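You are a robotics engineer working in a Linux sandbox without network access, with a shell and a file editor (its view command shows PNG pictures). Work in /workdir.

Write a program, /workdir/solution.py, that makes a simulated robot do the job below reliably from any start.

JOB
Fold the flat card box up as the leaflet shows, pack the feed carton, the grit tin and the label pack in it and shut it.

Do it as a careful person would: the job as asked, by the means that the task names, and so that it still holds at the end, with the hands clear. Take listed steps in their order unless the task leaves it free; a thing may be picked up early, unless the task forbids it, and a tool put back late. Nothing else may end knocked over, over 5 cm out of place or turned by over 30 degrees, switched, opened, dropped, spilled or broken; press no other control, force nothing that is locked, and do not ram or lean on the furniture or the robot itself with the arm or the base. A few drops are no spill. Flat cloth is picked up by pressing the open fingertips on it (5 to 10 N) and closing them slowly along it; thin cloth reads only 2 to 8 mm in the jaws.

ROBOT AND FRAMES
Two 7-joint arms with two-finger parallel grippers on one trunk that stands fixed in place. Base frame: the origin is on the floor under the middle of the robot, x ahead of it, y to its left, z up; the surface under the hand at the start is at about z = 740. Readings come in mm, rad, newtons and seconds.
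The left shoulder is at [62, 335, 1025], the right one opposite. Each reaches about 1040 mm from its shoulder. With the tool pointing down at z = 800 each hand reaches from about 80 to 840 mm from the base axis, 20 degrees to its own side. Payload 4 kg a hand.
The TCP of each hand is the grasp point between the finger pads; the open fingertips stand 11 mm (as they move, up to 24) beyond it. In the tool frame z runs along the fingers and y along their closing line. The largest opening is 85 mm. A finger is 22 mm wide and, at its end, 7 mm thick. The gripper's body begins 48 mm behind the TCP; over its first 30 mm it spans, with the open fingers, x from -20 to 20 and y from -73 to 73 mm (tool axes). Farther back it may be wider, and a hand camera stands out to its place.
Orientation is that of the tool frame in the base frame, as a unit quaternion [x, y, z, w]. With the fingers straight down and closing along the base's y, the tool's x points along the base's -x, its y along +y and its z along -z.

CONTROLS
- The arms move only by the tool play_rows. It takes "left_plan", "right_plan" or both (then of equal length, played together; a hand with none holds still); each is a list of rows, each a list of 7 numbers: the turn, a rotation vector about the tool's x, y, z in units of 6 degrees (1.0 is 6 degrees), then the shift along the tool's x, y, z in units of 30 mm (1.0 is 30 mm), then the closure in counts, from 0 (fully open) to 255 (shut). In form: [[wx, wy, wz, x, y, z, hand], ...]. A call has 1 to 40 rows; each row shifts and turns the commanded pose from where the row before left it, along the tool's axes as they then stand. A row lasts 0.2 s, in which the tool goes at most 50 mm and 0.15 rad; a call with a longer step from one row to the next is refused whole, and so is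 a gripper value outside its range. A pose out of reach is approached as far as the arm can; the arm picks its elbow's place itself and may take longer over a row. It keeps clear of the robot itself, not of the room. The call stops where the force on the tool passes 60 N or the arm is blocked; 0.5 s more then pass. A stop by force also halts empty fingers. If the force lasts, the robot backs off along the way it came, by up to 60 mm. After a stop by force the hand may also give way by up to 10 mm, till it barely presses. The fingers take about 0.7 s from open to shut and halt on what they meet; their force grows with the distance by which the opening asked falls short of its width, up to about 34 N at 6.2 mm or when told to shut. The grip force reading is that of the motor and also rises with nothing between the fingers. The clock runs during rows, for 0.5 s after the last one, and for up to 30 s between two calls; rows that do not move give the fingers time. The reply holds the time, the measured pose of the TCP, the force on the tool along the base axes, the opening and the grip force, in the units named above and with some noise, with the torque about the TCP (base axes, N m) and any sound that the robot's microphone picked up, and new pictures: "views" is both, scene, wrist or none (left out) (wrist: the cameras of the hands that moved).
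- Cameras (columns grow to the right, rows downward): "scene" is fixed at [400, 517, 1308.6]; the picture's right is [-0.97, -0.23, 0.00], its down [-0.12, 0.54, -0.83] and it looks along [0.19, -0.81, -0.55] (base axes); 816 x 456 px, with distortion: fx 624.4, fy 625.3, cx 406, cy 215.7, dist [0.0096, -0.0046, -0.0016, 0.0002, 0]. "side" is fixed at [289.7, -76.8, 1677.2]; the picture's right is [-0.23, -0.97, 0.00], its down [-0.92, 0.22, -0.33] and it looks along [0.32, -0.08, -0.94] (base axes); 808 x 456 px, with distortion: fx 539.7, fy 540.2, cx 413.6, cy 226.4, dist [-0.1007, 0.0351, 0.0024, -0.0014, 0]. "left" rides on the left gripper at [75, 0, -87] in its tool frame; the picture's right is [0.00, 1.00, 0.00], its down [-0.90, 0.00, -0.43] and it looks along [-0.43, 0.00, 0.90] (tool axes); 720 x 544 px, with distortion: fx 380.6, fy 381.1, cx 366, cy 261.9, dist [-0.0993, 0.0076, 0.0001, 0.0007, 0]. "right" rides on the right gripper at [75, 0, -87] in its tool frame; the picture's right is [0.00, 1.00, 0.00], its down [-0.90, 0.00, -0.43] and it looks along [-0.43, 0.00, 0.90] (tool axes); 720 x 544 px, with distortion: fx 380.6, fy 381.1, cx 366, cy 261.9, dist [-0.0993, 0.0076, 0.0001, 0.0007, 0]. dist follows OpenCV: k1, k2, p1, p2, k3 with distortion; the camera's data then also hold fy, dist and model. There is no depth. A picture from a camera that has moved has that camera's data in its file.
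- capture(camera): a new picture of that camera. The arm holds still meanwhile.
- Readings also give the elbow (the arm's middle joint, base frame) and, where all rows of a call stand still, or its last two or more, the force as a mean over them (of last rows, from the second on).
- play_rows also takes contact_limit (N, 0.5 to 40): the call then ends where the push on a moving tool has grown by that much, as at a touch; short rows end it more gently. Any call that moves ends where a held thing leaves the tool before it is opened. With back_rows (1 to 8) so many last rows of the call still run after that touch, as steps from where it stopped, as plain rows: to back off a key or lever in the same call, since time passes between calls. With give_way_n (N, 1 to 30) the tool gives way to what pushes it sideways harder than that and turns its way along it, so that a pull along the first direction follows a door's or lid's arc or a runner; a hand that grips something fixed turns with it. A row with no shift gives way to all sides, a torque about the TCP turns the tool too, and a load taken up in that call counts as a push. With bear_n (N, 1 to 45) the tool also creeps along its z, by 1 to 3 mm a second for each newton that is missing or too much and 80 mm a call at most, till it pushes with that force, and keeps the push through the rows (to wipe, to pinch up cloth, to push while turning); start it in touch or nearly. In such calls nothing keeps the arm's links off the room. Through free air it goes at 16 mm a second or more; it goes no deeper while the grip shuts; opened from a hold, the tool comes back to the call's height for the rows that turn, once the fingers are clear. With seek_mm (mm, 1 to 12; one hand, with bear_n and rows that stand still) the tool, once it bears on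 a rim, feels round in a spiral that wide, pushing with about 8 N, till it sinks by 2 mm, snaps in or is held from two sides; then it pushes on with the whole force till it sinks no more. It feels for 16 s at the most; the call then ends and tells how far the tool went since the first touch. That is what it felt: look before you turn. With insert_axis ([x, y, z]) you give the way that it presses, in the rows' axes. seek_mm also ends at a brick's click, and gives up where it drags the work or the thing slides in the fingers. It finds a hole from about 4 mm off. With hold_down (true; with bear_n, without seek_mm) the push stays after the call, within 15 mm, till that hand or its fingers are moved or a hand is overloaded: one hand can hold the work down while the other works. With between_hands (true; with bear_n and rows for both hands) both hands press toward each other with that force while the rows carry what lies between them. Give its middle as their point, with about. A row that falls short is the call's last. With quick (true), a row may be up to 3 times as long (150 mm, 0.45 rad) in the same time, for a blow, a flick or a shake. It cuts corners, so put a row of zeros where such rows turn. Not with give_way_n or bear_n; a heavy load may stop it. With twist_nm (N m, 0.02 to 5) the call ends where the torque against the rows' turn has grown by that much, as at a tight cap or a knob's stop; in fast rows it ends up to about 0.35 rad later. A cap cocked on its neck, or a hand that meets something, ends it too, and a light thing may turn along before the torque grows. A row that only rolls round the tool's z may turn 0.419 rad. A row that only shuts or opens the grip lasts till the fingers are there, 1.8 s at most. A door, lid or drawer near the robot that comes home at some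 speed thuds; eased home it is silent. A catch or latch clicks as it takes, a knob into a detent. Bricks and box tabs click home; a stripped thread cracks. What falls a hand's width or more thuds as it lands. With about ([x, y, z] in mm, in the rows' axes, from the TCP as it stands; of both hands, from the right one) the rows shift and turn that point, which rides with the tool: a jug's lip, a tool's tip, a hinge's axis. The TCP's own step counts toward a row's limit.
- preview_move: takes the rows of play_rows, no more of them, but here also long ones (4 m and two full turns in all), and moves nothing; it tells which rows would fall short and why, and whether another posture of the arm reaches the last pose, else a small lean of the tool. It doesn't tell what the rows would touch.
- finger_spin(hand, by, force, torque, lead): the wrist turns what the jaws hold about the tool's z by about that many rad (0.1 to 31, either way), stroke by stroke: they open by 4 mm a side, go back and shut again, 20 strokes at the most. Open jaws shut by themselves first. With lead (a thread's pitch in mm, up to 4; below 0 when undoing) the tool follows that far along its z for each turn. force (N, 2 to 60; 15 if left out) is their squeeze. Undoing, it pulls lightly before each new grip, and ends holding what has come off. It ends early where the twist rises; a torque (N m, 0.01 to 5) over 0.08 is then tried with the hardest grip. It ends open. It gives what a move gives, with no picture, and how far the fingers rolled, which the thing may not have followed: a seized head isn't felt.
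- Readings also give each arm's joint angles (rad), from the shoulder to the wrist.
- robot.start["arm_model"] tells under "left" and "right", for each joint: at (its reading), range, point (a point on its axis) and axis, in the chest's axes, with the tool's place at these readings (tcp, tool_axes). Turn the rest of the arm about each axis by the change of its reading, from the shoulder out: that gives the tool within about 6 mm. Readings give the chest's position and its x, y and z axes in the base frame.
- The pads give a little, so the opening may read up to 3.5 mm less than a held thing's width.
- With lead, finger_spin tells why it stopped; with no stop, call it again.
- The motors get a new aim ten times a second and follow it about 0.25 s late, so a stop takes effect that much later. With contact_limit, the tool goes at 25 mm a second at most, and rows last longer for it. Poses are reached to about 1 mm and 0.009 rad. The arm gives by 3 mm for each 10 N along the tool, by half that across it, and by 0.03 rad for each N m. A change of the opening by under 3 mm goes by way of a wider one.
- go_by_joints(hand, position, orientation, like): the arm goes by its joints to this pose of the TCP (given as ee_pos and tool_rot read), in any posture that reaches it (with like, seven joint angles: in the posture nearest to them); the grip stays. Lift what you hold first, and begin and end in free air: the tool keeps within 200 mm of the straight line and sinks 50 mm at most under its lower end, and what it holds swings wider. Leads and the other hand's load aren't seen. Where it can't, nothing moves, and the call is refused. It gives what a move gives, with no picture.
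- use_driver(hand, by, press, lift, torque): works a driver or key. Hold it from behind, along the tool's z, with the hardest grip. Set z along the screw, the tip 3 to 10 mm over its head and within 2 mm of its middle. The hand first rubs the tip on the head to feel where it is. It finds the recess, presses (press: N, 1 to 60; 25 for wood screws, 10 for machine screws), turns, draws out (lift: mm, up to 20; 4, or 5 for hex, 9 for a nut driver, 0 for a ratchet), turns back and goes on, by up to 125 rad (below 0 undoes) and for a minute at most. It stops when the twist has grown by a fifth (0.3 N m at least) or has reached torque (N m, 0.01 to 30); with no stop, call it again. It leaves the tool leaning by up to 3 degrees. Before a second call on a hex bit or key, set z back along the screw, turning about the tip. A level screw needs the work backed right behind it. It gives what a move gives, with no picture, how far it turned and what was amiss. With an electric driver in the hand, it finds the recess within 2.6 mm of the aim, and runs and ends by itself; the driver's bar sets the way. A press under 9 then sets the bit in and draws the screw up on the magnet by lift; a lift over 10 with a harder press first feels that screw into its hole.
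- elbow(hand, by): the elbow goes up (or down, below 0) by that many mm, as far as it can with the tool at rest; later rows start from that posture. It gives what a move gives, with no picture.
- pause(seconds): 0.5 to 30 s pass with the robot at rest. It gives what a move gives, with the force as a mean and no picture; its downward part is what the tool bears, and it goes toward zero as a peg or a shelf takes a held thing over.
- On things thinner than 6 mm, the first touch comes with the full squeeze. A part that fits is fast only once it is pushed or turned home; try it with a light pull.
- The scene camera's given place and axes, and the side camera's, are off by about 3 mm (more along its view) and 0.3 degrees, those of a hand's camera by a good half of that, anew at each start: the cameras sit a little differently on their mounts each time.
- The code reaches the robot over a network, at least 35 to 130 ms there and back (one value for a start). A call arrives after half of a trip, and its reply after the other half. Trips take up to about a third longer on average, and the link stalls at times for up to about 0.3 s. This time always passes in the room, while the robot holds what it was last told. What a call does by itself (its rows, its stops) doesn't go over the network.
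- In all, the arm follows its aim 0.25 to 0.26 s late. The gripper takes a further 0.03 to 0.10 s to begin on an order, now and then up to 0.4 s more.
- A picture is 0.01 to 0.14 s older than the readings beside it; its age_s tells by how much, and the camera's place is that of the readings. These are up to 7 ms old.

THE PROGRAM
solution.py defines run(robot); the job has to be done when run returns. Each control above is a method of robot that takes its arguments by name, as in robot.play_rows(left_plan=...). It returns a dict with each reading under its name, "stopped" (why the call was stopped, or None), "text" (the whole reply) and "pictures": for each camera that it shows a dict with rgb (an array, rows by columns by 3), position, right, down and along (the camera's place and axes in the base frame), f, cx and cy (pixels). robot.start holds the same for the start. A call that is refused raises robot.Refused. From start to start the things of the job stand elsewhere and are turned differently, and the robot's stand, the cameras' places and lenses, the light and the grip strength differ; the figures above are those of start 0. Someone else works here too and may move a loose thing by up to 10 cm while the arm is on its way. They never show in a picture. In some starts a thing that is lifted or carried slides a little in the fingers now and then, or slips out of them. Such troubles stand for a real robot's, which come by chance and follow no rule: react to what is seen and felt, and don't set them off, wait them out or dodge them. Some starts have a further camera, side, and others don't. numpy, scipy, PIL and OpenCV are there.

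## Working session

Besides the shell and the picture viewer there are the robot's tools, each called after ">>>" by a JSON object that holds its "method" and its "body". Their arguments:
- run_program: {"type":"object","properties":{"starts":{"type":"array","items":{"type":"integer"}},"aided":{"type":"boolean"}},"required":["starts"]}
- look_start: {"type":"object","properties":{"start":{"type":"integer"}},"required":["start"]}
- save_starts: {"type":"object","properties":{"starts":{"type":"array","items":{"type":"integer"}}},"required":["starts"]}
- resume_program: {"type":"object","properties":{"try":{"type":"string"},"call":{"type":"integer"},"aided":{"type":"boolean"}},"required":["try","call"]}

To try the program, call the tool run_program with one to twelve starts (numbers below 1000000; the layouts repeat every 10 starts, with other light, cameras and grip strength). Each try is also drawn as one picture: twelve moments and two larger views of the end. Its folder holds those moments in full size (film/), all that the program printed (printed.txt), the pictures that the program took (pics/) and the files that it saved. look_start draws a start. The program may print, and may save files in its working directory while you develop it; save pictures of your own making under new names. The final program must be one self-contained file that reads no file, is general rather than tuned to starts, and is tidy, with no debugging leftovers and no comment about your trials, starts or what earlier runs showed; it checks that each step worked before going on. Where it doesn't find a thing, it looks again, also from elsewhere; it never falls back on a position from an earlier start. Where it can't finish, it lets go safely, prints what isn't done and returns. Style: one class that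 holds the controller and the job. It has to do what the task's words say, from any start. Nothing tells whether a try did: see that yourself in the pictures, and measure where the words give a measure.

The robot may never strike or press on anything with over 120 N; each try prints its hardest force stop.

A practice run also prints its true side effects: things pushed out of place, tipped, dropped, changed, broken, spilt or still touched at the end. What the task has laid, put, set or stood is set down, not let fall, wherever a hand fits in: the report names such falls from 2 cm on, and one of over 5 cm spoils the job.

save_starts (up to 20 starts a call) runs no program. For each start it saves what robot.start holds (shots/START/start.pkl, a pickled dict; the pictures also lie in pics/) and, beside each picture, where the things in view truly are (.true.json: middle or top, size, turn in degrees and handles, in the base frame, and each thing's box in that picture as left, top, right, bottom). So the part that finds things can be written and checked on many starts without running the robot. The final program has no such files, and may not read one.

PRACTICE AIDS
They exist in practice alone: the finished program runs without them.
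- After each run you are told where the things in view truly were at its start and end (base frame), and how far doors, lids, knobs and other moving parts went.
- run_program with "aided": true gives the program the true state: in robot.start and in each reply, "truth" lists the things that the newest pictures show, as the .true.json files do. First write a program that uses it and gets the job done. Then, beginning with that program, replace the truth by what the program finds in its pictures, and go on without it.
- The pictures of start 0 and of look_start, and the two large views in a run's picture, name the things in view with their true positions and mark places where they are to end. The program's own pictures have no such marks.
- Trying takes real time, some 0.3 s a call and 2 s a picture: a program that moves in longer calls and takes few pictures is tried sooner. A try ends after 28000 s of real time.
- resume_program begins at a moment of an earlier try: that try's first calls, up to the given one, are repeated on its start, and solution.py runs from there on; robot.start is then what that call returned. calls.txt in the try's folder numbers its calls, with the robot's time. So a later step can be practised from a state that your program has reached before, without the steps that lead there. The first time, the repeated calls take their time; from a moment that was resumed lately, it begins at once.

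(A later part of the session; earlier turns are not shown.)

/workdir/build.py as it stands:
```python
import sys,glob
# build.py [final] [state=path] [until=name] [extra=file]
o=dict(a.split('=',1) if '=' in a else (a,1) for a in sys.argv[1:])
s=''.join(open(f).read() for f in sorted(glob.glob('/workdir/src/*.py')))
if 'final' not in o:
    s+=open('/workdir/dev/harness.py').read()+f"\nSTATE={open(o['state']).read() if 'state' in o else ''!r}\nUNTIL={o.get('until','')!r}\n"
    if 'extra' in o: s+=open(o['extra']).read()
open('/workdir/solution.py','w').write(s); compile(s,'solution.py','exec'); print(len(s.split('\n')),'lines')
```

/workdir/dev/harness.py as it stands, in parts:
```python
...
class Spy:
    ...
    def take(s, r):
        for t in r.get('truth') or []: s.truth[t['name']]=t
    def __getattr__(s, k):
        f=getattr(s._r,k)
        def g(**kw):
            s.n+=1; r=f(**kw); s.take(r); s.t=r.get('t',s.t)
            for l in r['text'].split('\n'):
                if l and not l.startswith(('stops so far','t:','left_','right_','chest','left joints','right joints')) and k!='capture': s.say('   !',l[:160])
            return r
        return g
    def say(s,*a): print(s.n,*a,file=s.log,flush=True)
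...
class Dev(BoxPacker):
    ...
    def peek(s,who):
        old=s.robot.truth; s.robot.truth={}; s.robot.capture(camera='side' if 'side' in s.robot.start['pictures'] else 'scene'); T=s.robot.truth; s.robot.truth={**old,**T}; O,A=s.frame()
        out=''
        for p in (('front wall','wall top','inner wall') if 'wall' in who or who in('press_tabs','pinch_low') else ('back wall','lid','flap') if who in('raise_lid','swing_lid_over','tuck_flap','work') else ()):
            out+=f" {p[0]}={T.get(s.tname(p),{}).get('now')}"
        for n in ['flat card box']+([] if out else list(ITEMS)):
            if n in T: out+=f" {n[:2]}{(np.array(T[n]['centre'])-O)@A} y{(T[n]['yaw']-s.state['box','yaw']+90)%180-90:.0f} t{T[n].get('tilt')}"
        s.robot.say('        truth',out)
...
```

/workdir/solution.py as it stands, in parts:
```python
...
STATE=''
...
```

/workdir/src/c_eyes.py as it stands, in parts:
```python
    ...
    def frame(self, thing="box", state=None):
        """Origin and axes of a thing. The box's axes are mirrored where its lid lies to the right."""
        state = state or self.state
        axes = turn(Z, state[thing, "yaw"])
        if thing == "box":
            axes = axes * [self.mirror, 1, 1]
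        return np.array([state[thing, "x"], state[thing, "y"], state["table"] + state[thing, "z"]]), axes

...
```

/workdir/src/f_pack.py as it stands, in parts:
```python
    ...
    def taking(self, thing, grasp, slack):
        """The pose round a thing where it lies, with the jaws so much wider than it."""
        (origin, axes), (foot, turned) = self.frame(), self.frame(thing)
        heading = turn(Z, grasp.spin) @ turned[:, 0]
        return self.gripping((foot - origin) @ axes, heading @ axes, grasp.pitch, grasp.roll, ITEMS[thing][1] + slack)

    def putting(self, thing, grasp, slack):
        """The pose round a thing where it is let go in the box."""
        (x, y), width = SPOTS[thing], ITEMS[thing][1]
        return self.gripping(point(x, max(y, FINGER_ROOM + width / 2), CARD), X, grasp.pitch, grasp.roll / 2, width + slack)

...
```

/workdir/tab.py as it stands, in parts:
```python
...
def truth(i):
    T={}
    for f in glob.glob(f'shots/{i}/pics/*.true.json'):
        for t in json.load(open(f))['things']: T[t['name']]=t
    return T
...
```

```bash
cd /workdir; mkdir -p keep/src_054; cp src/*.py keep/src_054/; awk '$1>=218 && $1<=262' runs/054_start7/log.txt | cut -c1-230 | grep -v "^[0-9]* look\|end \["; echo ------; awk '$1>=244 && $1<=262' runs/054_start19/log.txt | cut -c1-230| grep -v "^[0-9]* look\|end \["; echo ...;  awk '$1>=286 && $1<=306' runs/054_start19/log.txt | cut -c1-230| grep -v "^[0-9]* look\|end \["
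```

```text
218   let_go l tip[  0.2 159.7  23.1] d[ 0.8 -0.2 -0.1] F[-0.1 -1.4  0.1] g0.2
219   travel l tip[ -68.6 -170.2  194.2] d[-0.5 -0.2 -0.7] F[-0.2  0.3 -0.1] g0.2
220 locate feed carton False q-1.00 [ 550.2 -111.     3.    18.6] ([691.0, 177.0, 749.0], 178.0, 0) [0. 0. 3.]
220 grasp Grasp(hand='left', spin=0, pitch=0, roll=0)
221   travel l tip[ 227.  -228.3   80.8] d[ 1.1  0.8 -0.7] F[-0.4 -0.1 -0.3] g48.7
222 locate feed carton True q1.00 [689.7 176.8   0.   -1.9] ([691.0, 177.0, 749.0], 178.0, 0) [ 224.  -228.3    0. ]
223   pick_up l tip[ 223.4 -227.7   28.9] d[-0.8  0.6 -0.6] F[ 0.1 -0.6 -0.8] g48.7
224   pick_up l tip[ 223.5 -227.9    1.4] d[-0.6  0.5 -0.1] F[-1.   0.9  0.6] g48.7
225   pick_up l tip[ 223.5 -227.8    1.7] d[-0.6  0.5  0.2] F[-0.3 -0.4 -0.9] g39.7
226   pick_up l tip[ 223.5 -227.8    0.7] d[-0.6  0.5  0.3] F[-0.1 -0.1  0.4] g36.2
227    ! stopped in row 8 (left hand): the held thing left the tool; the commanded pose is now the measured one
227   set_down l tip[ 147.  -163.2   61.8] d[-1.5 -0.4  0.3] F[-0.3  0.1 -0.9] g29.2
228         truth  fl[-0.2 -0.1  1.9] y-1 t0 fe[ 207.2 -215.2    8.9] y-21 t0 gr[219.4  49.5   8.9] y-20 t0 la[ 299.  -133.6    8.9] y52 t0
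228 RETREAT <run_path>.Setback: stopped in row 8 (left hand): the held thing left the tool; the commanded pose is now the measured one
229   retreat r tip[-78.4 261.9 223.3] d[-1.  -0.2  1.4] F[ 0.2 -0.3  0.4] g0.1
230   travel r tip[-68.3 248.5 195.8] d[-0.2 -1.4  0.8] F[ 0.3  0.7 -0.9] g0.1
231   retreat l tip[ 146.6 -162.9   91.4] d[-0.4  0.6 -0.3] F[ 0.4  0.6 -1.2] g39.2
232   travel l tip[ -68.1 -171.3  195.3] d[-0.  -1.4  0.3] F[ 0.  -0.6 -0.6] g0.0
233   travel l tip[  37.  -316.8  271.7] d[ 0.5 -0.8  0.6] F[-1.  -0.8  0.4] g0.0
235   travel l tip[ -68.2 -168.6  194.1] d[-0.1  1.5 -0.8] F[ 0.2 -0.9  0.4] g0.0
236   travel r tip[-89.4  65.1 271.4] d[1.7 2.  0.4] F[-0.2 -0.5  0.2] g0.1
237 locate feed carton True q1.00 [678.8 158.6   0.   -1.6] ([678.0, 159.0, 749.0], 178.0, 0) [ 207.8 -214.5    0. ]
237 locate grit tin True q1.00 [774.3 -87.3   0.   -0. ] ([774.0, -88.0, 749.0], -1.0, 0) [220.  49.   0.]
237 locate label pack True q1.00 [791.5 111.4   0.   70.8] ([791.0, 111.0, 749.0], 71.0, 0) [ 299.6 -133.9    0. ]
238   travel r tip[-69.  248.2 197.5] d[-1.1 -1.8  2.5] F[-0.8  0.9 -0.2] g0.1
239 locate feed carton False q-1.00 [ 550.2 -111.2    3.    18.6] ([678.0, 159.0, 749.0], 178.0, 0) [0. 0. 3.]
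239 grasp Grasp(hand='left', spin=0, pitch=0, roll=0)
240   travel l tip[ 208.  -213.9   82.5] d[0.1 0.7 1. ] F[-0.3 -0.2  0.7] g48.6
241 locate feed carton True q1.00 [677.7 158.6   0.   -1.9] ([678.0, 159.0, 749.0], 178.0, 0) [ 206.9 -215.     0. ]
242   pick_up l tip[ 206.3 -214.7   28.9] d[-0.6  0.2 -0.6] F[0.9 0.3 0.4] g48.6
243   pick_up l tip[ 206.9 -215.3    1.3] d[ 0.  -0.3 -0.2] F[0.  0.5 0.1] g48.6
244   pick_up l tip[ 206.9 -214.6    1.4] d[ 0.   0.3 -0.1] F[ 0.3 -0.9 -0.5] g39.7
245   pick_up l tip[ 207.  -214.7    0.4] d[0.2 0.2 0. ] F[-0.1 -0.  -0.6] g35.9
246   set_down l tip[ 136.  -153.8   61.3] d[-0.6 -0.2 -0.2] F[ 0.8 -0.8  0.4] g35.9
247         truth  fl[-0.1 -0.3  1.9] y-1 t0 fe[ 137.  -153.5   69.9] y-21 t0 gr[219.5  49.4   8.9] y-20 t0 la[ 299.2 -133.8    8.9] y52 t0
248   set_down l tip[-27.5 -10.7  63.1] d[ 0.5 -0.7 -1.4] F[ 0.3  0.2 -0.3] g35.9
249         truth  fl[-0.1 -0.3  1.9] y-1 t0 fe[-26.3 -10.2  71.9] y0 t0 gr[219.5  49.4   8.9] y-20 t0 la[ 299.2 -133.8    8.9] y52 t0
250 inhand [-1.2  0.3  0. ]
251   set_down l tip[-26.8 -10.9  29.5] d[ 0.1 -0.6 -1. ] F[0.2 0.1 0.2] g35.9
252         truth  fl[-0.1 -0.3  1.9] y-1 t0 fe[-26.  -11.1  37.9] y0 t0 gr[219.5  49.4   8.9] y-20 t0 la[ 299.2 -133.8    8.9] y52 t0
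253    ! stopped in row 1 (left hand): the force on the tool changed by as much as was asked; the commanded pose now lies on the row's line, as far along as the tool got
253   set_down l tip[-27.2  -9.9   3.4] d[-0.3  0.4  6.9] F[-0.9 -0.4  0.3] g35.9
254         truth  fl[0.5 1.  0.9] y-1 t0 fe[-26.3 -10.2  11.9] y0 t0 gr[219.5  49.4   8.9] y-20 t0 la[ 299.2 -133.8    8.9] y52 t0
255   set_down l tip[-26.1 -11.2  31.2] d[ 1.  -1.3 -0.7] F[-0.2 -0.4 -0.4] g45.9
256         truth  fl[0.9 0.  0.9] y-1 t0 fe[-26.3 -10.2  11.9] y0 t0 gr[219.5  49.4   8.9] y-20 t0 la[ 299.2 -133.8    8.9] y52 t0
257   travel l tip[-27.7  26.8  34.3] d[ 0.2 -1.2 -0.7] F[ 0.1 -0.2  0.4] g0.0
258   push_to_spot l tip[-27.3   2.7  11.2] d[0.6 0.7 1.2] F[-0.5  0.6 -0.6] g0.0
259   push_to_spot l tip[-27.6  26.5  69.3] d[ 0.3 -1.5 -0.7] F[ 0.1  0.8 -1.1] g0.0
260   travel l tip[ -68.5 -169.9  196.3] d[-0.6  0.2  1.3] F[ 0.9 -1.3 -0.3] g0.0
261 locate feed carton True q1.00 [516.8 -93.2   3.   18.6] ([517.0, -94.0, 752.0], -161.0, 0) [-26.2 -27.5   3. ]
261 ===== packing the grit tin 578s
262 locate grit tin False q-1.00 [ 550.5 -110.9    3.    18.6] ([774.0, -88.0, 749.0], -1.0, 0) [0. 0. 3.]
262 grasp Grasp(hand='right', spin=15, pitch=10, roll=0)
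------
244 locate grit tin False q-1.00 [531.4 -72.    3.   -0.4] ([661.0, -39.0, 749.0], -87.0, 0) [0. 0. 3.]
244 grasp Grasp(hand='right', spin=0, pitch=0, roll=0)
245   travel r tip[130.4 -35.4  83.5] d[ 0.8 -1.9  2. ] F[ 0.7 -0.2  0.3] g62.4
246 locate grit tin True q1.00 [661.7 -39.9   0.    0.1] ([661.0, -39.0, 749.0], -87.0, 0) [130.1 -33.    0. ]
247   pick_up r tip[130.5 -34.   30.9] d[ 0.4 -1.   1.4] F[-0.4  0.6  0.5] g62.4
248   pick_up r tip[129.7 -32.6   3.1] d[-0.4  0.4  1.6] F[-0.3 -0.9 -0.3] g62.4
249   pick_up r tip[129.6 -32.5   2.4] d[-0.5  0.5  0.9] F[ 0.2 -0.   0.1] g53.5
250   pick_up r tip[129.6 -32.5   0.8] d[-0.5  0.5  1.2] F[ 0.3 -0.1  1.1] g49.3
251   set_down r tip[102.9 -23.3  62.5] d[-1.1  0.7  1. ] F[-0.7  0.4  0.1] g42.3
252         truth  fl[ 0.6 -0.   1. ] y0 t0 fe[-26.6 -25.8  12. ] y0 t0 gr[139.4 -23.    9. ] y89 t0 la[171.3 106.8   9. ] y-69 t0
253    ! stopped in row 1 (right hand): the held thing left the tool; the commanded pose is now the measured one
253   set_down r tip[102.8 -22.9  62.2] d[ 59.8 -19.9  -2.3] F[ 1.1 -0.  -0.9] g42.3
254         truth  fl[ 0.6 -0.   1. ] y0 t0 fe[-26.6 -25.8  12. ] y0 t0 gr[139.4 -23.    9. ] y89 t0 la[171.3 106.8   9. ] y-69 t0
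254 RETREAT <run_path>.Setback: stopped in row 1 (right hand): the held thing left the tool; the commanded pose is now the measured one
255   retreat l tip[ -75.6 -174.9  222.7] d[ 1.   0.8 -1.2] F[ 0.5 -0.2 -0.7] g0.0
256   travel l tip[ -67.5 -169.2  195.5] d[0.4 0.7 0.5] F[ 0.3 -0.2 -0.3] g0.0
257   retreat r tip[102.9 -23.1  92.9] d[-0.  -0.1  0.3] F[-0.4 -0.1 -0.1] g52.4
258   travel r tip[-67.2 247.8 195.7] d[ 0.8 -2.3  0.7] F[-0.4  1.2 -0.1] g0.2
259   travel l tip[ -48.3 -272.7  271.2] d[ 1.1 -1.   0.2] F[-0.2 -0.3 -0.6] g0.0
261   travel l tip[ -68.2 -169.6  194.7] d[-0.3  0.4 -0.3] F[0.4 0.4 0.3] g0.0
262   travel r tip[-47.7 128.1 269.7] d[-1.3 -0.3 -1.4] F[ 0.6 -0.2  0.3] g0.2
...
286   travel r tip[-68.4 248.9 195.5] d[-0.5 -1.2  0.5] F[ 0.2 -0.  -0.4] g0.1
287 locate grit tin True q1.00 [575.9 -51.5   3.   -0.4] ([576.0, -52.0, 752.0], -92.0, 0) [ 43.9 -20.6   3. ]
287 ===== packing the label pack 618s
288 locate label pack False q-1.00 [531.1 -72.4   3.   -0.3] ([702.0, -180.0, 749.0], -69.0, 0) [0. 0. 3.]
288 grasp Grasp(hand='right', spin=0, pitch=0, roll=0)
289   travel r tip[170.6 105.5  81. ] d[-1.6 -1.1 -0.5] F[0.3 0.4 0.2] g38.9
290 locate label pack True q1.00 [ 702.3 -180.4    0.   -68.4] ([702.0, -180.0, 749.0], -69.0, 0) [171.8 107.1   0. ]
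291   pick_up r tip[171.5 106.5  30.6] d[-0.2 -0.7  1.1] F[-0.4  0.3  0.1] g38.9
292   pick_up r tip[170.3 108.3   1.7] d[-1.4  1.2  0.2] F[ 0.1 -0.5 -0.2] g38.9
293   pick_up r tip[171.4 107.8   2.1] d[-0.3  0.6  0.6] F[-0.2 -0.6 -0.2] g29.9
294   pick_up r tip[171.3 107.4   1.7] d[-0.3  0.3  0.9] F[ 0.3 -0.   0.4] g26.0
295    ! stopped in row 6 (right hand): the held thing left the tool; the commanded pose is now the measured one
295   set_down r tip[120.3  83.2  61. ] d[ 0.1 -0.5 -0.5] F[-0.7  0.2 -0.9] g19.1
296         truth  fl[ 0.9 -0.4  1. ] y0 t0 fe[-26.2 -26.3  12. ] y0 t0 gr[ 44.8 -20.6  12. ] y88 t0 la[150.4  95.9   9. ] y-69 t0
296 RETREAT <run_path>.Setback: stopped in row 6 (right hand): the held thing left the tool; the commanded pose is now the measured one
297   retreat l tip[ -77.7 -178.7  221.9] d[-0.4  0.5  0.1] F[-0.3 -0.5  1.4] g0.0
298   travel l tip[ -67.9 -170.1  195.8] d[ 0.  -0.1  0.8] F[-0.1 -0.2 -0.2] g0.0
299   retreat r tip[120.6  83.7  91.1] d[0.3 0.2 0.1] F[-0.6 -0.4  0.1] g29.2
300   travel r tip[-68.8 251.1 194.9] d[-0.9  1.1 -0.1] F[-0.1 -0.1 -0.1] g0.1
301   travel l tip[ -49.3 -271.   272.5] d[-0.7  1.1  1.6] F[-0.9 -0.3  0.4] g0.0
303   travel l tip[ -66.6 -169.8  196.1] d[1.4 0.2 1.1] F[ 0.   0.  -0.1] g0.0
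304   travel r tip[-46.6 127.  271.1] d[-0.  -0.7  0.2] F[-0.3 -0.9  0.6] g0.1
305 locate label pack True q1.00 [ 681.2 -167.7    0.   -68.5] ([681.0, -169.0, 749.0], -69.0, 0) [150.6  94.5   0. ]
306   travel r tip[-68.1 249.1 196.5] d[-0.1 -0.8  1.5] F[-0.7 -0.9  0.1] g0.1
```

View /workdir/runs/054_start19/film.png

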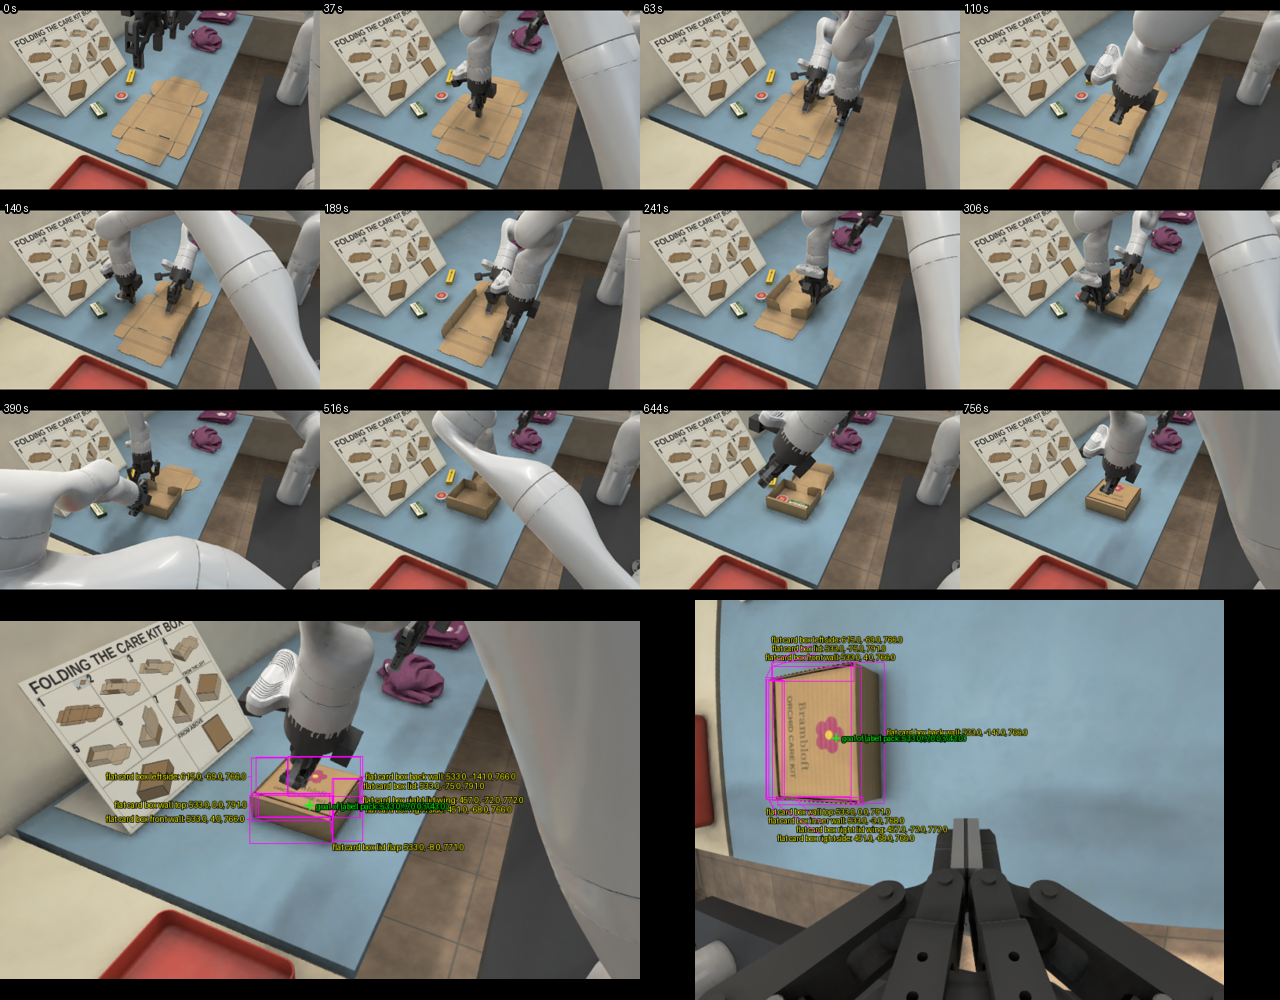

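```bash
cd /workdir; awk '$1>=205 && $1<=250' runs/054_start13/log.txt | cut -c1-250 | sed 's/fw=90.90 wt=85... iw=95.1*..//'; echo -----;  awk '$1>=203 && $1<=222' runs/054_start16/log.txt | cut -c1-200| grep -v "^[0-9]* look\|end \[\|travel"
```

```text
205   overbend r tip[ 59.5 210.1  14.1] d[0.9 0.2 3.1] F[ 0.9 -1.3  4.4] g0.0 oF[-3.3 -2.  30.1]
207   overbend r tip[123.  211.2  21.2] d[-0.6  1.2  0.3] F[ 0.2 -0.3 -0.6] g0.0 oF[-3.3 -2.4 30.4]
208   travel r tip[-66.4 250.8 192.1] d[ 1.6  0.7 -2.9] F[ 0.4 -0.3 -0.3] g0.0 oF[-5.5 -2.3 31.1]
209 look r ('far wing',) True q1.00 [ 532.7 -159.8  196.4]  err -0.6 0.7 yaw 0.4 fw=90/89 wt=85/85 iw=95/94 ns=90/89 nfe=90/90 nbe=93/92 fs=90/89 ffe=90/90 fbe=93/94 fw=93/91
209 end [ 532.7 -159.8  196.4]  err -0.6 0.7 yaw 0.4 fw=90/89 wt=85/85 iw=95/94 ns=90/89 nfe=90/90 nbe=93/92 fs=90/89 ffe=90/90 fbe=93/94 fw=93/91
209 ===== folding the near wing 450s
209 place wings None
210 look r ('near wing',) True q0.99 [ 532.8 -159.8  196.4]  err -0.5 0.7 yaw 0.4 fw=90/89 wt=85/85 iw=95/94 ns=90/89 nfe=90/90 nbe=93/92 fs=90/89 ffe=90/90 fbe=93/94 fw=92/91
211   travel r tip[-134.5  213.    22. ] d[0.5 3.  0.3] F[-0.5 -0.4  1.1] g0.0 oF[-3.7 -1.7 29.7]
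212   lift_edge r tip[-135.7  211.5    5.7] d[-0.7  1.5  0. ] F[-0.1  0.6  0.4] g0.0 oF[-4.1 -1.4 30.4]
213   lift_edge r tip[-134.5  210.4    1.1] d[-0.4  0.3  0.9] F[0.8 0.3 0. ] g0.0 oF[-4.3 -2.1 28.7]
214   lift_edge r tip[-134.5  210.3    1.1] d[-0.5  0.3  2.4] F[0.7 2.1 2.7] g0.0 oF[-3.8 -2.4 30.2]
215   lift_edge r tip[-127.3  210.5    1.1] d[-6.9  0.6  2.4] F[-13.2   0.8   7.5] g0.0 oF[-3.1 -2.2 28.7]
216   lift_edge r tip[-126.8  210.5    1. ] d[-8.   0.6  2.3] F[-14.4   0.9   8.6] g0.0 oF[-2.  -0.7 27.9]
217   lift_edge r tip[-105.3  210.7   30.3] d[-0.7  0.7 -0.2] F[ 0.3 -0.2 -1. ] g0.0 oF[-2.4  0.1 29.5]
218   lift_edge r tip[-134.2  210.1   30.8] d[0.8 0.1 0.3] F[-1.  -0.5  0.9] g0.0 oF[-1.8 -0.6 28.2]
219   travel r tip[-137.   207.7   33.8] d[-1.  -2.4  0.9] F[-0.   0.7  0.1] g0.0 oF[-1.2 -0.4 29. ]
220   overbend r tip[-57.2 210.8   9.7] d[ 1.2  0.7 -1.2] F[-0.2 -0.2  0. ] g0.0 oF[-1.4 -1.6 28.7]
222   overbend r tip[-123.1  211.3   20.8] d[ 0.4  1.2 -0. ] F[-0.7  0.7  0.5] g0.0 oF[-0.8 -1.5 29. ]
223   travel r tip[-66.5 249.1 195.9] d[ 1.5 -1.   0.9] F[ 0.3 -0.1  0.5] g0.0 oF[-0.4 -0.6 28.8]
224 look r ('near wing',) True q1.00 [ 534.4 -159.3  197. ]  err 0.0 1.3 yaw -0.0 fw=90/89 wt=85/85 iw=95/94 ns=90/89 nfe=90/90 nbe=93/92 fs=90/89 ffe=90/90 fbe=93/94 fw=93/91
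224 RETREAT <run_path>.Setback: it stands at 0 degrees only
225   retreat r tip[-81.2 258.  222.4] d[-0.7  0.8 -0.5] F[ 0.3 -0.9 -0.1] g0.0
226   travel r tip[-69.7 250.8 195.1] d[-1.6  0.8  0.1] F[ 0.8 -0.3  0. ] g0.0
227   retreat l tip[  2.8 149.9  28.3] d[ 1.9  2.1 -2.1] F[ 0.2  0.2 -0.5] g0.0
228   travel l tip[ -68.9 -170.4  192.1] d[-0.9 -0.4 -2.9] F[-0.9  0.1 -0.9] g0.0
229   travel l tip[  56.1 -357.   272.1] d[-0.5  1.2  1. ] F[-0.2 -0.2  0. ] g0.0
231   travel l tip[ -64.1 -168.   194.3] d[ 3.8  2.  -0.7] F[ 0.5 -0.   0. ] g0.0
232   travel r tip[-60.7  25.  269.6] d[-0.6  0.8 -1.4] F[ 0.1  0.6 -0.8] g0.0
233 locate feed carton True q0.93 [710.  131.2   0.   33.4] ([709.0, 132.0, 749.0], 33.0, 0) [ 252.6 -226.6    0. ]
233 locate grit tin True q1.00 [651.   22.3   0.   -0. ] ([650.0, 24.0, 749.0], 1.0, 0) [ 164.5 -139.7    0. ]
233 locate label pack True q1.00 [ 797.9 -161.5    0.   -87.6] ([797.0, -161.0, 749.0], 92.0, 0) [251.4  79.    0. ]
234   travel r tip[-68.9 252.3 193.8] d[-0.9  2.3 -1.2] F[-0.2 -0.7 -0.8] g0.0
234 place wings None
235 look l () True q1.00 [ 536.6 -160.4  197. ]  err 0.5 0.6 yaw -0.0 fw=90/89 wt=85/85 iw=95/94 ns=90/89 nfe=90/90 nbe=93/92 fs=90/89 ffe=90/90 fbe=93/94 fw=92/91
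236   travel l tip[ -1.9 159.7  19.4] d[-1.9 -0.3 -1.2] F[ 0.1 -0.4  0.6] g0.0
237   hold l tip[ -0.8 160.4   4.4] d[-0.8  0.4  0.8] F[ 0.4 -0.9  1.2] g0.0
238   bear l tip[ -0.8 160.5   4.1] d[-0.8  0.5  3.5] F[ 0.3 -1.   4.3] g0.0
239   bear l tip[ -0.9 160.3   3.4] d[-1.3  6.4 16.9] F[ 0.3  5.4 14.1] g0.0
240   bear l tip[ -0.8 160.3   3.2] d[-1.4  6.2 25.7] F[-4.4 -4.4 26.9] g0.0
241   bear l tip[ -0.8 160.3   3.2] d[ 2.2 11.1 30.8] F[ 0.2  4.  27.2] g0.0
242   bear l tip[ -0.8 160.2   3.2] d[ 1.8  9.  31.7] F[-1.2  1.  28.1] g0.0
243 look r ('near wing',) True q1.00 [ 535.8 -161.4  197. ]  err -0.6 1.3 yaw 0.0 fw=90/89 wt=85/85 iw=95/94 ns=90/89 nfe=90/90 nbe=93/92 fs=90/89 ffe=90/90 fbe=93/94 fw=92/91
244   travel r tip[-134.8  210.6   24.6] d[0.2 0.6 2.9] F[-0.4 -0.8  0.3] g0.0 oF[-1.5  1.7 29.3]
245   lift_edge r tip[-135.5  209.8    8.3] d[-0.5 -0.2  2.6] F[-0.9  0.1  0.5] g0.0 oF[-2.   1.3 29.2]
246   lift_edge r tip[-134.1  209.2    1.1] d[-0.  -0.8  0.9] F[-0.6 -0.2  1.3] g0.0 oF[-2.1  1.9 29.3]
247   lift_edge r tip[-134.   209.1    1.1] d[-0.  -0.9  2.4] F[-0.1  0.2  3.6] g0.0 oF[-1.9  1.6 28.1]
248   lift_edge r tip[-128.7  209.9    0.7] d[-8.1  0.   2. ] F[-16.9   0.1  10.4] g0.0 oF[-1.5  1.4 28.9]
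249   lift_edge r tip[-110.3  209.5   31.3] d[-3.9 -0.4  0.9] F[-7.4  2.   3.7] g0.0 oF[-0.1  0.7 28.8]
250   lift_edge r tip[-133.6  208.3   29.9] d[ 1.4 -1.7 -0.5] F[-0.   0.1 -0.4] g0.0 oF[ 0.9 -0.1 28.5]
-----
204 locate feed carton False q-1.00 [530.9  53.8   3.   12.8] ([792.0, 202.0, 749.0], -114.0, 0) [0. 0. 3.]
204 grasp Grasp(hand='left', spin=0, pitch=0, roll=8)
206 locate feed carton True q1.00 [790.6 201.6   0.   66.3] ([792.0, 202.0, 749.0], -114.0, 0) [286.  -86.6   0. ]
207   pick_up l tip[283.2 -91.3  34.1] d[ 0.2 -2.3  0.5] F[ 0.  -0.2 -1. ] g48.9
208    ! stopped in row 1 (left hand): the force on the tool changed by as much as was asked; the commanded pose now lies on the row's line, as far along as the tool got
208   pick_up l tip[284.7 -90.4  17.4] d[-1.4 -3.8 11.5] F[-0.2 -0.2  0.4] g48.9
208 RETREAT <run_path>.Setback: the fingers came down on something
209   retreat r tip[-78.6 258.7 222.1] d[-0.3 -0.8  0.1] F[-0.   0.6  0.1] g0.0
211   retreat l tip[282.2 -88.9  45.2] d[ 1.1  2.9 -1.7] F[-0.3  0.2 -0.3] g58.8
217 locate feed carton True q1.00 [725.8 192.8   0.   69.7] ([725.0, 193.0, 749.0], -110.0, 0) [220.8 -92.4   0. ]
217 locate grit tin True q1.00 [811.  -67.6   0.   -0. ] ([811.0, -68.0, 749.0], -93.0, 0) [246.3 180.4   0. ]
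217 locate label pack True q1.00 [ 733.1 -229.1    0.   -54. ] ([732.0, -230.0, 749.0], -55.0, 0) [134.5 320.7   0. ]
219 locate feed carton False q-1.00 [530.9  53.    3.   12.8] ([725.0, 193.0, 749.0], -110.0, 0) [0. 0. 3.]
219 grasp Grasp(hand='left', spin=0, pitch=0, roll=0)
221 locate feed carton True q1.00 [724.6 192.2   0.   70.3] ([725.0, 193.0, 749.0], -110.0, 0) [219.8 -92.6   0. ]
222   pick_up l tip[219.4 -94.2  30.3] d[-0.4 -1.6  0.8] F[-0.2 -0.7  0.8] g49.4
```

```bash
cd /workdir; cat > dev/x_drop.py <<'E'

import random
class Dropper(Spy):
    left=None
    def play_rows(s,**kw):
        key=[k for k in kw if k.endswith('_plan')][0]; rows=kw[key]
        if s.left is not None and 'contact_limit' not in kw:
            if s.left<len(rows):
                rows=rows[:s.left+2]; rows=[r if i<s.left else r[:6]+[max(0,r[6]-50)] for i,r in enumerate(rows)]
                n=len(rows); kw[key]=rows+[[0]*6+[rows[-1][6]]]*3; s.left=None
                r=Spy.__getattr__(s,'play_rows')(**kw)
                kw[key]=[[0]*6+[rows[-1][6]+50]]*3
                r=dict(Spy.__getattr__(s,'play_rows')(**kw)); r['stopped']='INDUCED: the held thing left the tool'; r['text']+=f"\nstopped in row {n}: the held thing left the tool"
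                return r
            s.left-=len(rows)
        return Spy.__getattr__(s,'play_rows')(**kw)
class Dev2(Dev):
    def set_down(s,thing,grasp):
        s.dropped=getattr(s,'dropped',set())
        if thing not in s.dropped:
            s.dropped.add(thing); take,put=s.taking(thing,grasp,0),s.putting(thing,grasp,0)
            d=np.linalg.norm(take.tip-put.tip); spin=np.arccos(np.clip(take.camera@put.camera,-1,1))
            rows=3+int(.3*d/25)+1+int(max(.7*d/25,spin/.12))+1
            s.robot.left=random.Random(int(s.robot.t*10)).randint(2,rows-1); s.robot.say('ARMED',thing,s.robot.left,rows)
        try: super().set_down(thing,grasp)
        except Setback:
            s.robot.left=None; s.peek('x'); t=s.robot.truth.get(thing); O,A=s.frame()
            print('  DROP',thing,t and ((np.array(t['centre'])-O)@A,(t['yaw']-s.state['box','yaw']+90)%180-90,t.get('tilt')))
            raise
        s.robot.left=None
    def attempt(s,name,method,*a):
        r=super().attempt(name,method,*a)
        if not r and name.startswith('packing'): print('FAILED',name); return True
        return r
def run(robot):
    d=Dev2(Dropper(robot))
    if STATE:
        name,dd=pickle.loads(zlib.decompress(base64.b64decode(STATE))); d.__dict__.update(dd); d.first=name
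    d.run(); print('calls',d.robot.n,'t',d.robot.t)
E
python3 build.py extra=dev/x_drop.py until="packing the label"; cat shots/0/pics/000_scene.true.json | head -c 900
```

```text
1420 lines
{"time_s": 0.0, "things": [{"name": "flat card box", "centre": [523.0, -253.0, 741.0], "size": [163.0, 143.0, 3.0], "yaw": -3.0, "tilt": 0, "foot_top_z": [740.0, 743.0], "box": [379, 211, 505, 282]}, {"name": "feed carton", "centre": [643.0, 53.0, 749.0], "size": [75.0, 36.0, 18.0], "yaw": 148.0, "tilt": 0, "foot_top_z": [740.0, 758.0], "box": [265, 348, 330, 409]}, {"name": "flat card box inside", "top": [523.0, -251.0, 743.0], "size": [136.0, 106.0], "yaw": -3.0}, {"name": "grit tin", "centre": [704.0, -104.0, 749.0], "size": [50.0, 50.0, 18.0], "yaw": -10.0, "tilt": 0, "foot_top_z": [740.0, 758.0], "box": [278, 269, 315, 301]}, {"name": "label pack", "centre": [714.0, -265.0, 749.0], "size": [100.0, 26.0, 18.0], "yaw": -71.0, "tilt": 0, "foot_top_z": [740.0, 758.0], "box": [320, 200, 337, 244]}, {"name": "flat card box left front ear", "centre": [412.0, -345.0, 741.0], "handles": [[42
```

>>> {"method": "run_program", "body": {"starts": [20,21,22,23,24,25,26,27,28,29], "aided": true}}

```text
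start 20: the program ran to its end; ended at 1415 s after 687 calls; force stops 0; side effects: grit tin was let fall 4 cm into its place; picture: runs/055_start20/film.png
truly, at the start (base frame, mm): flat card box middle [523.0, -253.0, 741.0], turned -3.0 degrees; feed carton middle [643.0, 52.0, 749.0], turned 148.0 degrees; flat card box inside top [523.0, -252.0, 743.0], turned -3.0 degrees; grit tin middle [704.0, -104.0, 749.0], turned -10.0 degrees; label pack middle [714.0, -266.0, 749.0], turned -71.0 degrees; flat card box inner wall middle [515.0, -405.0, 741.0], turned to 0.0 degrees (shut 90.0, open 0.0); flat card box wall top middle [517.0, -377.0, 741.0], turned to -0.0 degrees (shut 90.0, open 0.0); flat card box left front ear middle [412.0, -345.0, 741.0], turned to -0.0 degrees (shut 90.0, open 0.0); flat card box front wall middle [518.0, -349.0, 741.0], turned to -0.0 degrees (shut 90.0, open 0.0); flat card box lid flap middle [536.0, 20.0, 741.0], turned to 0.0 degrees (shut 90.0, open 0.0); flat card box left lid wing middle [437.0, -58.0, 741.0], turned to 0.0 degrees (shut 90.0, open 0.0); flat card box right front ear middle [624.0, -356.0, 741.0], turned to -0.0 degrees (shut 90.0, open 0.0); flat card box left side middle [417.0, -248.0, 741.0], turned to -0.0 degrees (shut 90.0, open 0.0); flat card box lid middle [532.0, -66.0, 741.0], turned to -0.0 degrees (shut 90.0, open 0.0); red tray middle [490.0, 315.0, 760.0], turned -90.0 degrees; flat card box right side middle [629.0, -258.0, 741.0], turned to -0.0 degrees (shut 90.0, open 0.0)
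truly, at the end (base frame, mm): flat card box middle [450.0, -154.0, 741.0], turned 0.0 degrees; feed carton middle [425.0, -179.0, 752.0], turned 180.0 degrees; flat card box inside top [450.0, -152.0, 743.0], turned 0.0 degrees; grit tin middle [521.0, -136.0, 767.0], turned -68.0 degrees; label pack middle [565.0, -169.0, 778.0], turned -14.0 degrees; flat card box left lid wing middle [375.0, 37.0, 760.0], turned to 93.9 degrees (shut 90.0, open 0.0); flat card box wall top middle [449.0, -222.0, 791.0], turned to 78.5 degrees (shut 90.0, open 0.0); flat card box lid flap middle [451.0, 110.0, 759.0], turned to 58.3 degrees (shut 90.0, open 0.0); flat card box left front ear middle [397.0, -222.0, 766.0], turned to 89.6 degrees (shut 90.0, open 0.0); flat card box front wall middle [449.0, -226.0, 766.0], turned to 89.5 degrees (shut 90.0, open 0.0); flat card box inner wall middle [450.0, -218.0, 768.0], turned to 100.5 degrees (shut 90.0, open 0.0); flat card box lid middle [451.0, 34.0, 741.0], turned to 0.0 degrees (shut 90.0, open 0.0); flat card box right lid wing middle [528.0, 36.0, 760.0], turned to 90.0 degrees (shut 90.0, open 0.0); flat card box left side middle [368.0, -153.0, 766.0], turned to 89.7 degrees (shut 90.0, open 0.0); flat card box left back ear middle [396.0, -87.0, 766.0], turned to 92.8 degrees (shut 90.0, open 0.0); flat card box back wall middle [450.0, -57.0, 741.0], turned to 0.0 degrees (shut 90.0, open 0.0)
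truly, parts that move: flat card box inner wall turns from 90 (shut) to 0 (open) degrees: 0 at the start, 0 to 137.8 on the way, 100.5 at the end; flat card box wall top turns from 90 (shut) to 0 (open) degrees: -0 at the start, -0 to 79.9 on the way, 78.5 at the end; flat card box left front ear turns from 90 (shut) to 0 (open) degrees: -0 at the start, -19.1 to 149.6 on the way, 89.6 at the end; flat card box front wall turns from 90 (shut) to 0 (open) degrees: -0 at the start, -0.1 to 90.6 on the way, 89.5 at the end; flat card box lid flap turns from 90 (shut) to 0 (open) degrees: 0 at the start, 0 to 114.6 on the way, 58.3 at the end; flat card box left lid wing turns from 90 (shut) to 0 (open) degrees: 0 at the start, 0 to 163.2 on the way, 93.9 at the end; flat card box right front ear turns from 90 (shut) to 0 (open) degrees: -0 at the start, -10.5 to 149.3 on the way, 89.6 at the end; flat card box left side turns from 90 (shut) to 0 (open) degrees: -0 at the start, -0 to 142.9 on the way, 89.7 at the end
Setback in folding the near front ear: it catches on the wall
  at call 74
  DROP feed carton (array([115.7, 189.6,   8.9]), np.float64(-34.96605162588281), 0)
Setback in packing the feed carton: INDUCED: the held thing left the tool
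  at call 299
  DROP grit tin (array([69.3, 18.6, 26.9]), np.float64(-62.74531494500985), 85)
Setback in packing the grit tin: INDUCED: the held thing left the tool
  at call 345
Setback in packing the grit tin: the grit tin isn't in sight
  at call 410
Setback in packing the grit tin: no hand gets round it
  at call 481
Setback in packing the grit tin: the grit tin isn't in sight
  at call 528
FAILED packing the grit tin
  DROP label pack (array([106.8, -18.7,  40.9]), np.float64(-14.785803345302952), 42)
Setback in packing the label pack: INDUCED: the held thing left the tool
  at call 545
Setback in packing the label pack: no hand gets round it
  at call 598
Setback in packing the label pack: no hand gets round it
  at call 638
Setback in packing the label pack: the jaws haven't got it
  at call 683
FAILED packing the label pack
The box is folded, packed and shut.
calls 687 t 1415.1

start 21: the program ran to its end; ended at 166 s after 86 calls; force stops 0; side effects: none; picture: runs/055_start21/film.png
truly, at the start (base frame, mm): flat card box middle [533.0, -49.0, 741.0], turned 9.0 degrees; feed carton middle [764.0, 108.0, 749.0], turned 61.0 degrees; flat card box inside top [533.0, -47.0, 743.0], turned 9.0 degrees; grit tin middle [709.0, 216.0, 749.0], turned 13.0 degrees; label pack middle [724.0, -26.0, 749.0], turned -91.0 degrees; flat card box left front ear middle [444.0, -162.0, 741.0], turned to -0.0 degrees (shut 90.0, open 0.0); flat card box left side middle [428.0, -66.0, 741.0], turned to -0.0 degrees (shut 90.0, open 0.0); flat card box front wall middle [549.0, -144.0, 741.0], turned to -0.0 degrees (shut 90.0, open 0.0); flat card box wall top middle [553.0, -171.0, 741.0], turned to -0.0 degrees (shut 90.0, open 0.0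); flat card box inner wall middle [557.0, -199.0, 741.0], turned to 0.0 degrees (shut 90.0, open 0.0); flat card box lid flap middle [490.0, 221.0, 741.0], turned to 0.0 degrees (shut 90.0, open 0.0); flat card box left back ear middle [413.0, 29.0, 741.0], turned to 0.0 degrees (shut 90.0, open 0.0); flat card box back wall middle [518.0, 46.0, 741.0], turned to -0.0 degrees (shut 90.0, open 0.0); flat card box lid middle [504.0, 136.0, 741.0], turned to -0.0 degrees (shut 90.0, open 0.0); flat card box left lid wing middle [409.0, 124.0, 741.0], turned to 0.0 degrees (shut 90.0, open 0.0); flat card box right front ear middle [653.0, -128.0, 741.0], turned to -0.0 degrees (shut 90.0, open 0.0)
truly, at the end (base frame, mm): flat card box middle [533.0, -49.0, 741.0], turned 9.0 degrees; feed carton middle [764.0, 108.0, 749.0], turned 61.0 degrees; flat card box inside top [533.0, -47.0, 743.0], turned 9.0 degrees; grit tin middle [709.0, 216.0, 749.0], turned 13.0 degrees; label pack middle [724.0, -26.0, 749.0], turned -91.0 degrees; flat card box left lid wing middle [409.0, 124.0, 741.0], turned to 0.0 degrees (shut 90.0, open 0.0); flat card box lid flap middle [490.0, 221.0, 741.0], turned to 0.0 degrees (shut 90.0, open 0.0); flat card box inner wall middle [557.0, -199.0, 741.0], turned to 0.0 degrees (shut 90.0, open 0.0); flat card box left front ear middle [444.0, -162.0, 741.0], turned to -0.0 degrees (shut 90.0, open 0.0); flat card box wall top middle [553.0, -171.0, 741.0], turned to -0.0 degrees (shut 90.0, open 0.0); flat card box lid middle [504.0, 136.0, 741.0], turned to -0.0 degrees (shut 90.0, open 0.0); flat card box front wall middle [549.0, -144.0, 741.0], turned to -0.0 degrees (shut 90.0, open 0.0); flat card box left back ear middle [413.0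, 29.0, 741.0], turned to 0.0 degrees (shut 90.0, open 0.0); flat card box back wall middle [518.0, 46.0, 741.0], turned to -0.0 degrees (shut 90.0, open 0.0); flat card box left side middle [428.0, -66.0, 741.0], turned to -0.0 degrees (shut 90.0, open 0.0); flat card box right lid wing middle [597.0, 154.0, 741.0], turned to 0.0 degrees (shut 90.0, open 0.0)
truly, parts that move: flat card box left front ear turns from 90 (shut) to 0 (open) degrees: -0 at the start, -0 to -0 on the way, -0 at the end; flat card box left side turns from 90 (shut) to 0 (open) degrees: -0 at the start, -0 to -0 on the way, -0 at the end; flat card box front wall turns from 90 (shut) to 0 (open) degrees: -0 at the start, -0 to -0 on the way, -0 at the end; flat card box wall top turns from 90 (shut) to 0 (open) degrees: -0 at the start, -0 to -0 on the way, -0 at the end; flat card box inner wall turns from 90 (shut) to 0 (open) degrees: 0 at the start, 0 to 0 on the way, 0 at the end; flat card box lid flap turns from 90 (shut) to 0 (open) degrees: 0 at the start, 0 to 0 on the way, 0 at the end; flat card box left back ear turns from 90 (shut) to 0 (open) degrees: 0 at the start, 0 to 0 on the way, 0 at the end; flat card box back wall turns from 90 (shut) to 0 (open) degrees: -0 at the start, -0 to -0 on the way, -0 at the end
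Setback in finding the box and the things: the box can't be made out
  at call 13
Setback in finding the box and the things: the box can't be made out
  at call 36
Setback in finding the box and the things: the box can't be made out
  at call 59
Setback in finding the box and the things: the box can't be made out
  at call 82
Not done: finding the box and the things; folding the near side; folding the far side; folding the near front ear; folding the far front ear; folding the inner wall; locking the front wall; folding the near back ear; folding the far back ear; folding the far wing; folding the near wing; folding the lid's flap; packing the feed carton; packing the grit tin; packing the label pack
calls 86 t 165.9

start 22: the program ran to its end; ended at 750 s after 373 calls; force stops 0; side effects: none; picture: runs/055_start22/film.png
truly, at the start (base frame, mm): flat card box middle [658.0, -100.0, 741.0], turned -178.0 degrees; feed carton middle [669.0, 166.0, 749.0], turned 99.0 degrees; flat card box inside top [658.0, -102.0, 743.0], turned -178.0 degrees; grit tin middle [774.0, 182.0, 749.0], turned 176.0 degrees; label pack middle [832.0, 28.0, 749.0], turned 89.0 degrees; flat card box right back ear middle [555.0, -199.0, 741.0], turned to 0.0 degrees (shut 90.0, open 0.0); flat card box right side middle [551.0, -103.0, 741.0], turned to -0.0 degrees (shut 90.0, open 0.0); flat card box right lid wing middle [568.0, -293.0, 741.0], turned to 0.0 degrees (shut 90.0, open 0.0); flat card box back wall middle [660.0, -196.0, 741.0], turned to -0.0 degrees (shut 90.0, open 0.0); flat card box right front ear middle [549.0, -6.0, 741.0], turned to -0.0 degrees (shut 90.0, open 0.0); flat card box lid middle [663.0, -287.0, 741.0], turned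 to 0.0 degrees (shut 90.0, open 0.0); flat card box front wall middle [655.0, -4.0, 741.0], turned to -0.0 degrees (shut 90.0, open 0.0); flat card box wall top middle [654.0, 24.0, 741.0], turned to -0.0 degrees (shut 90.0, open 0.0); flat card box left back ear middle [766.0, -193.0, 741.0], turned to 0.0 degrees (shut 90.0, open 0.0); flat card box lid flap middle [666.0, -374.0, 741.0], turned to 0.0 degrees (shut 90.0, open 0.0); flat card box left side middle [764.0, -97.0, 741.0], turned to -0.0 degrees (shut 90.0, open 0.0)
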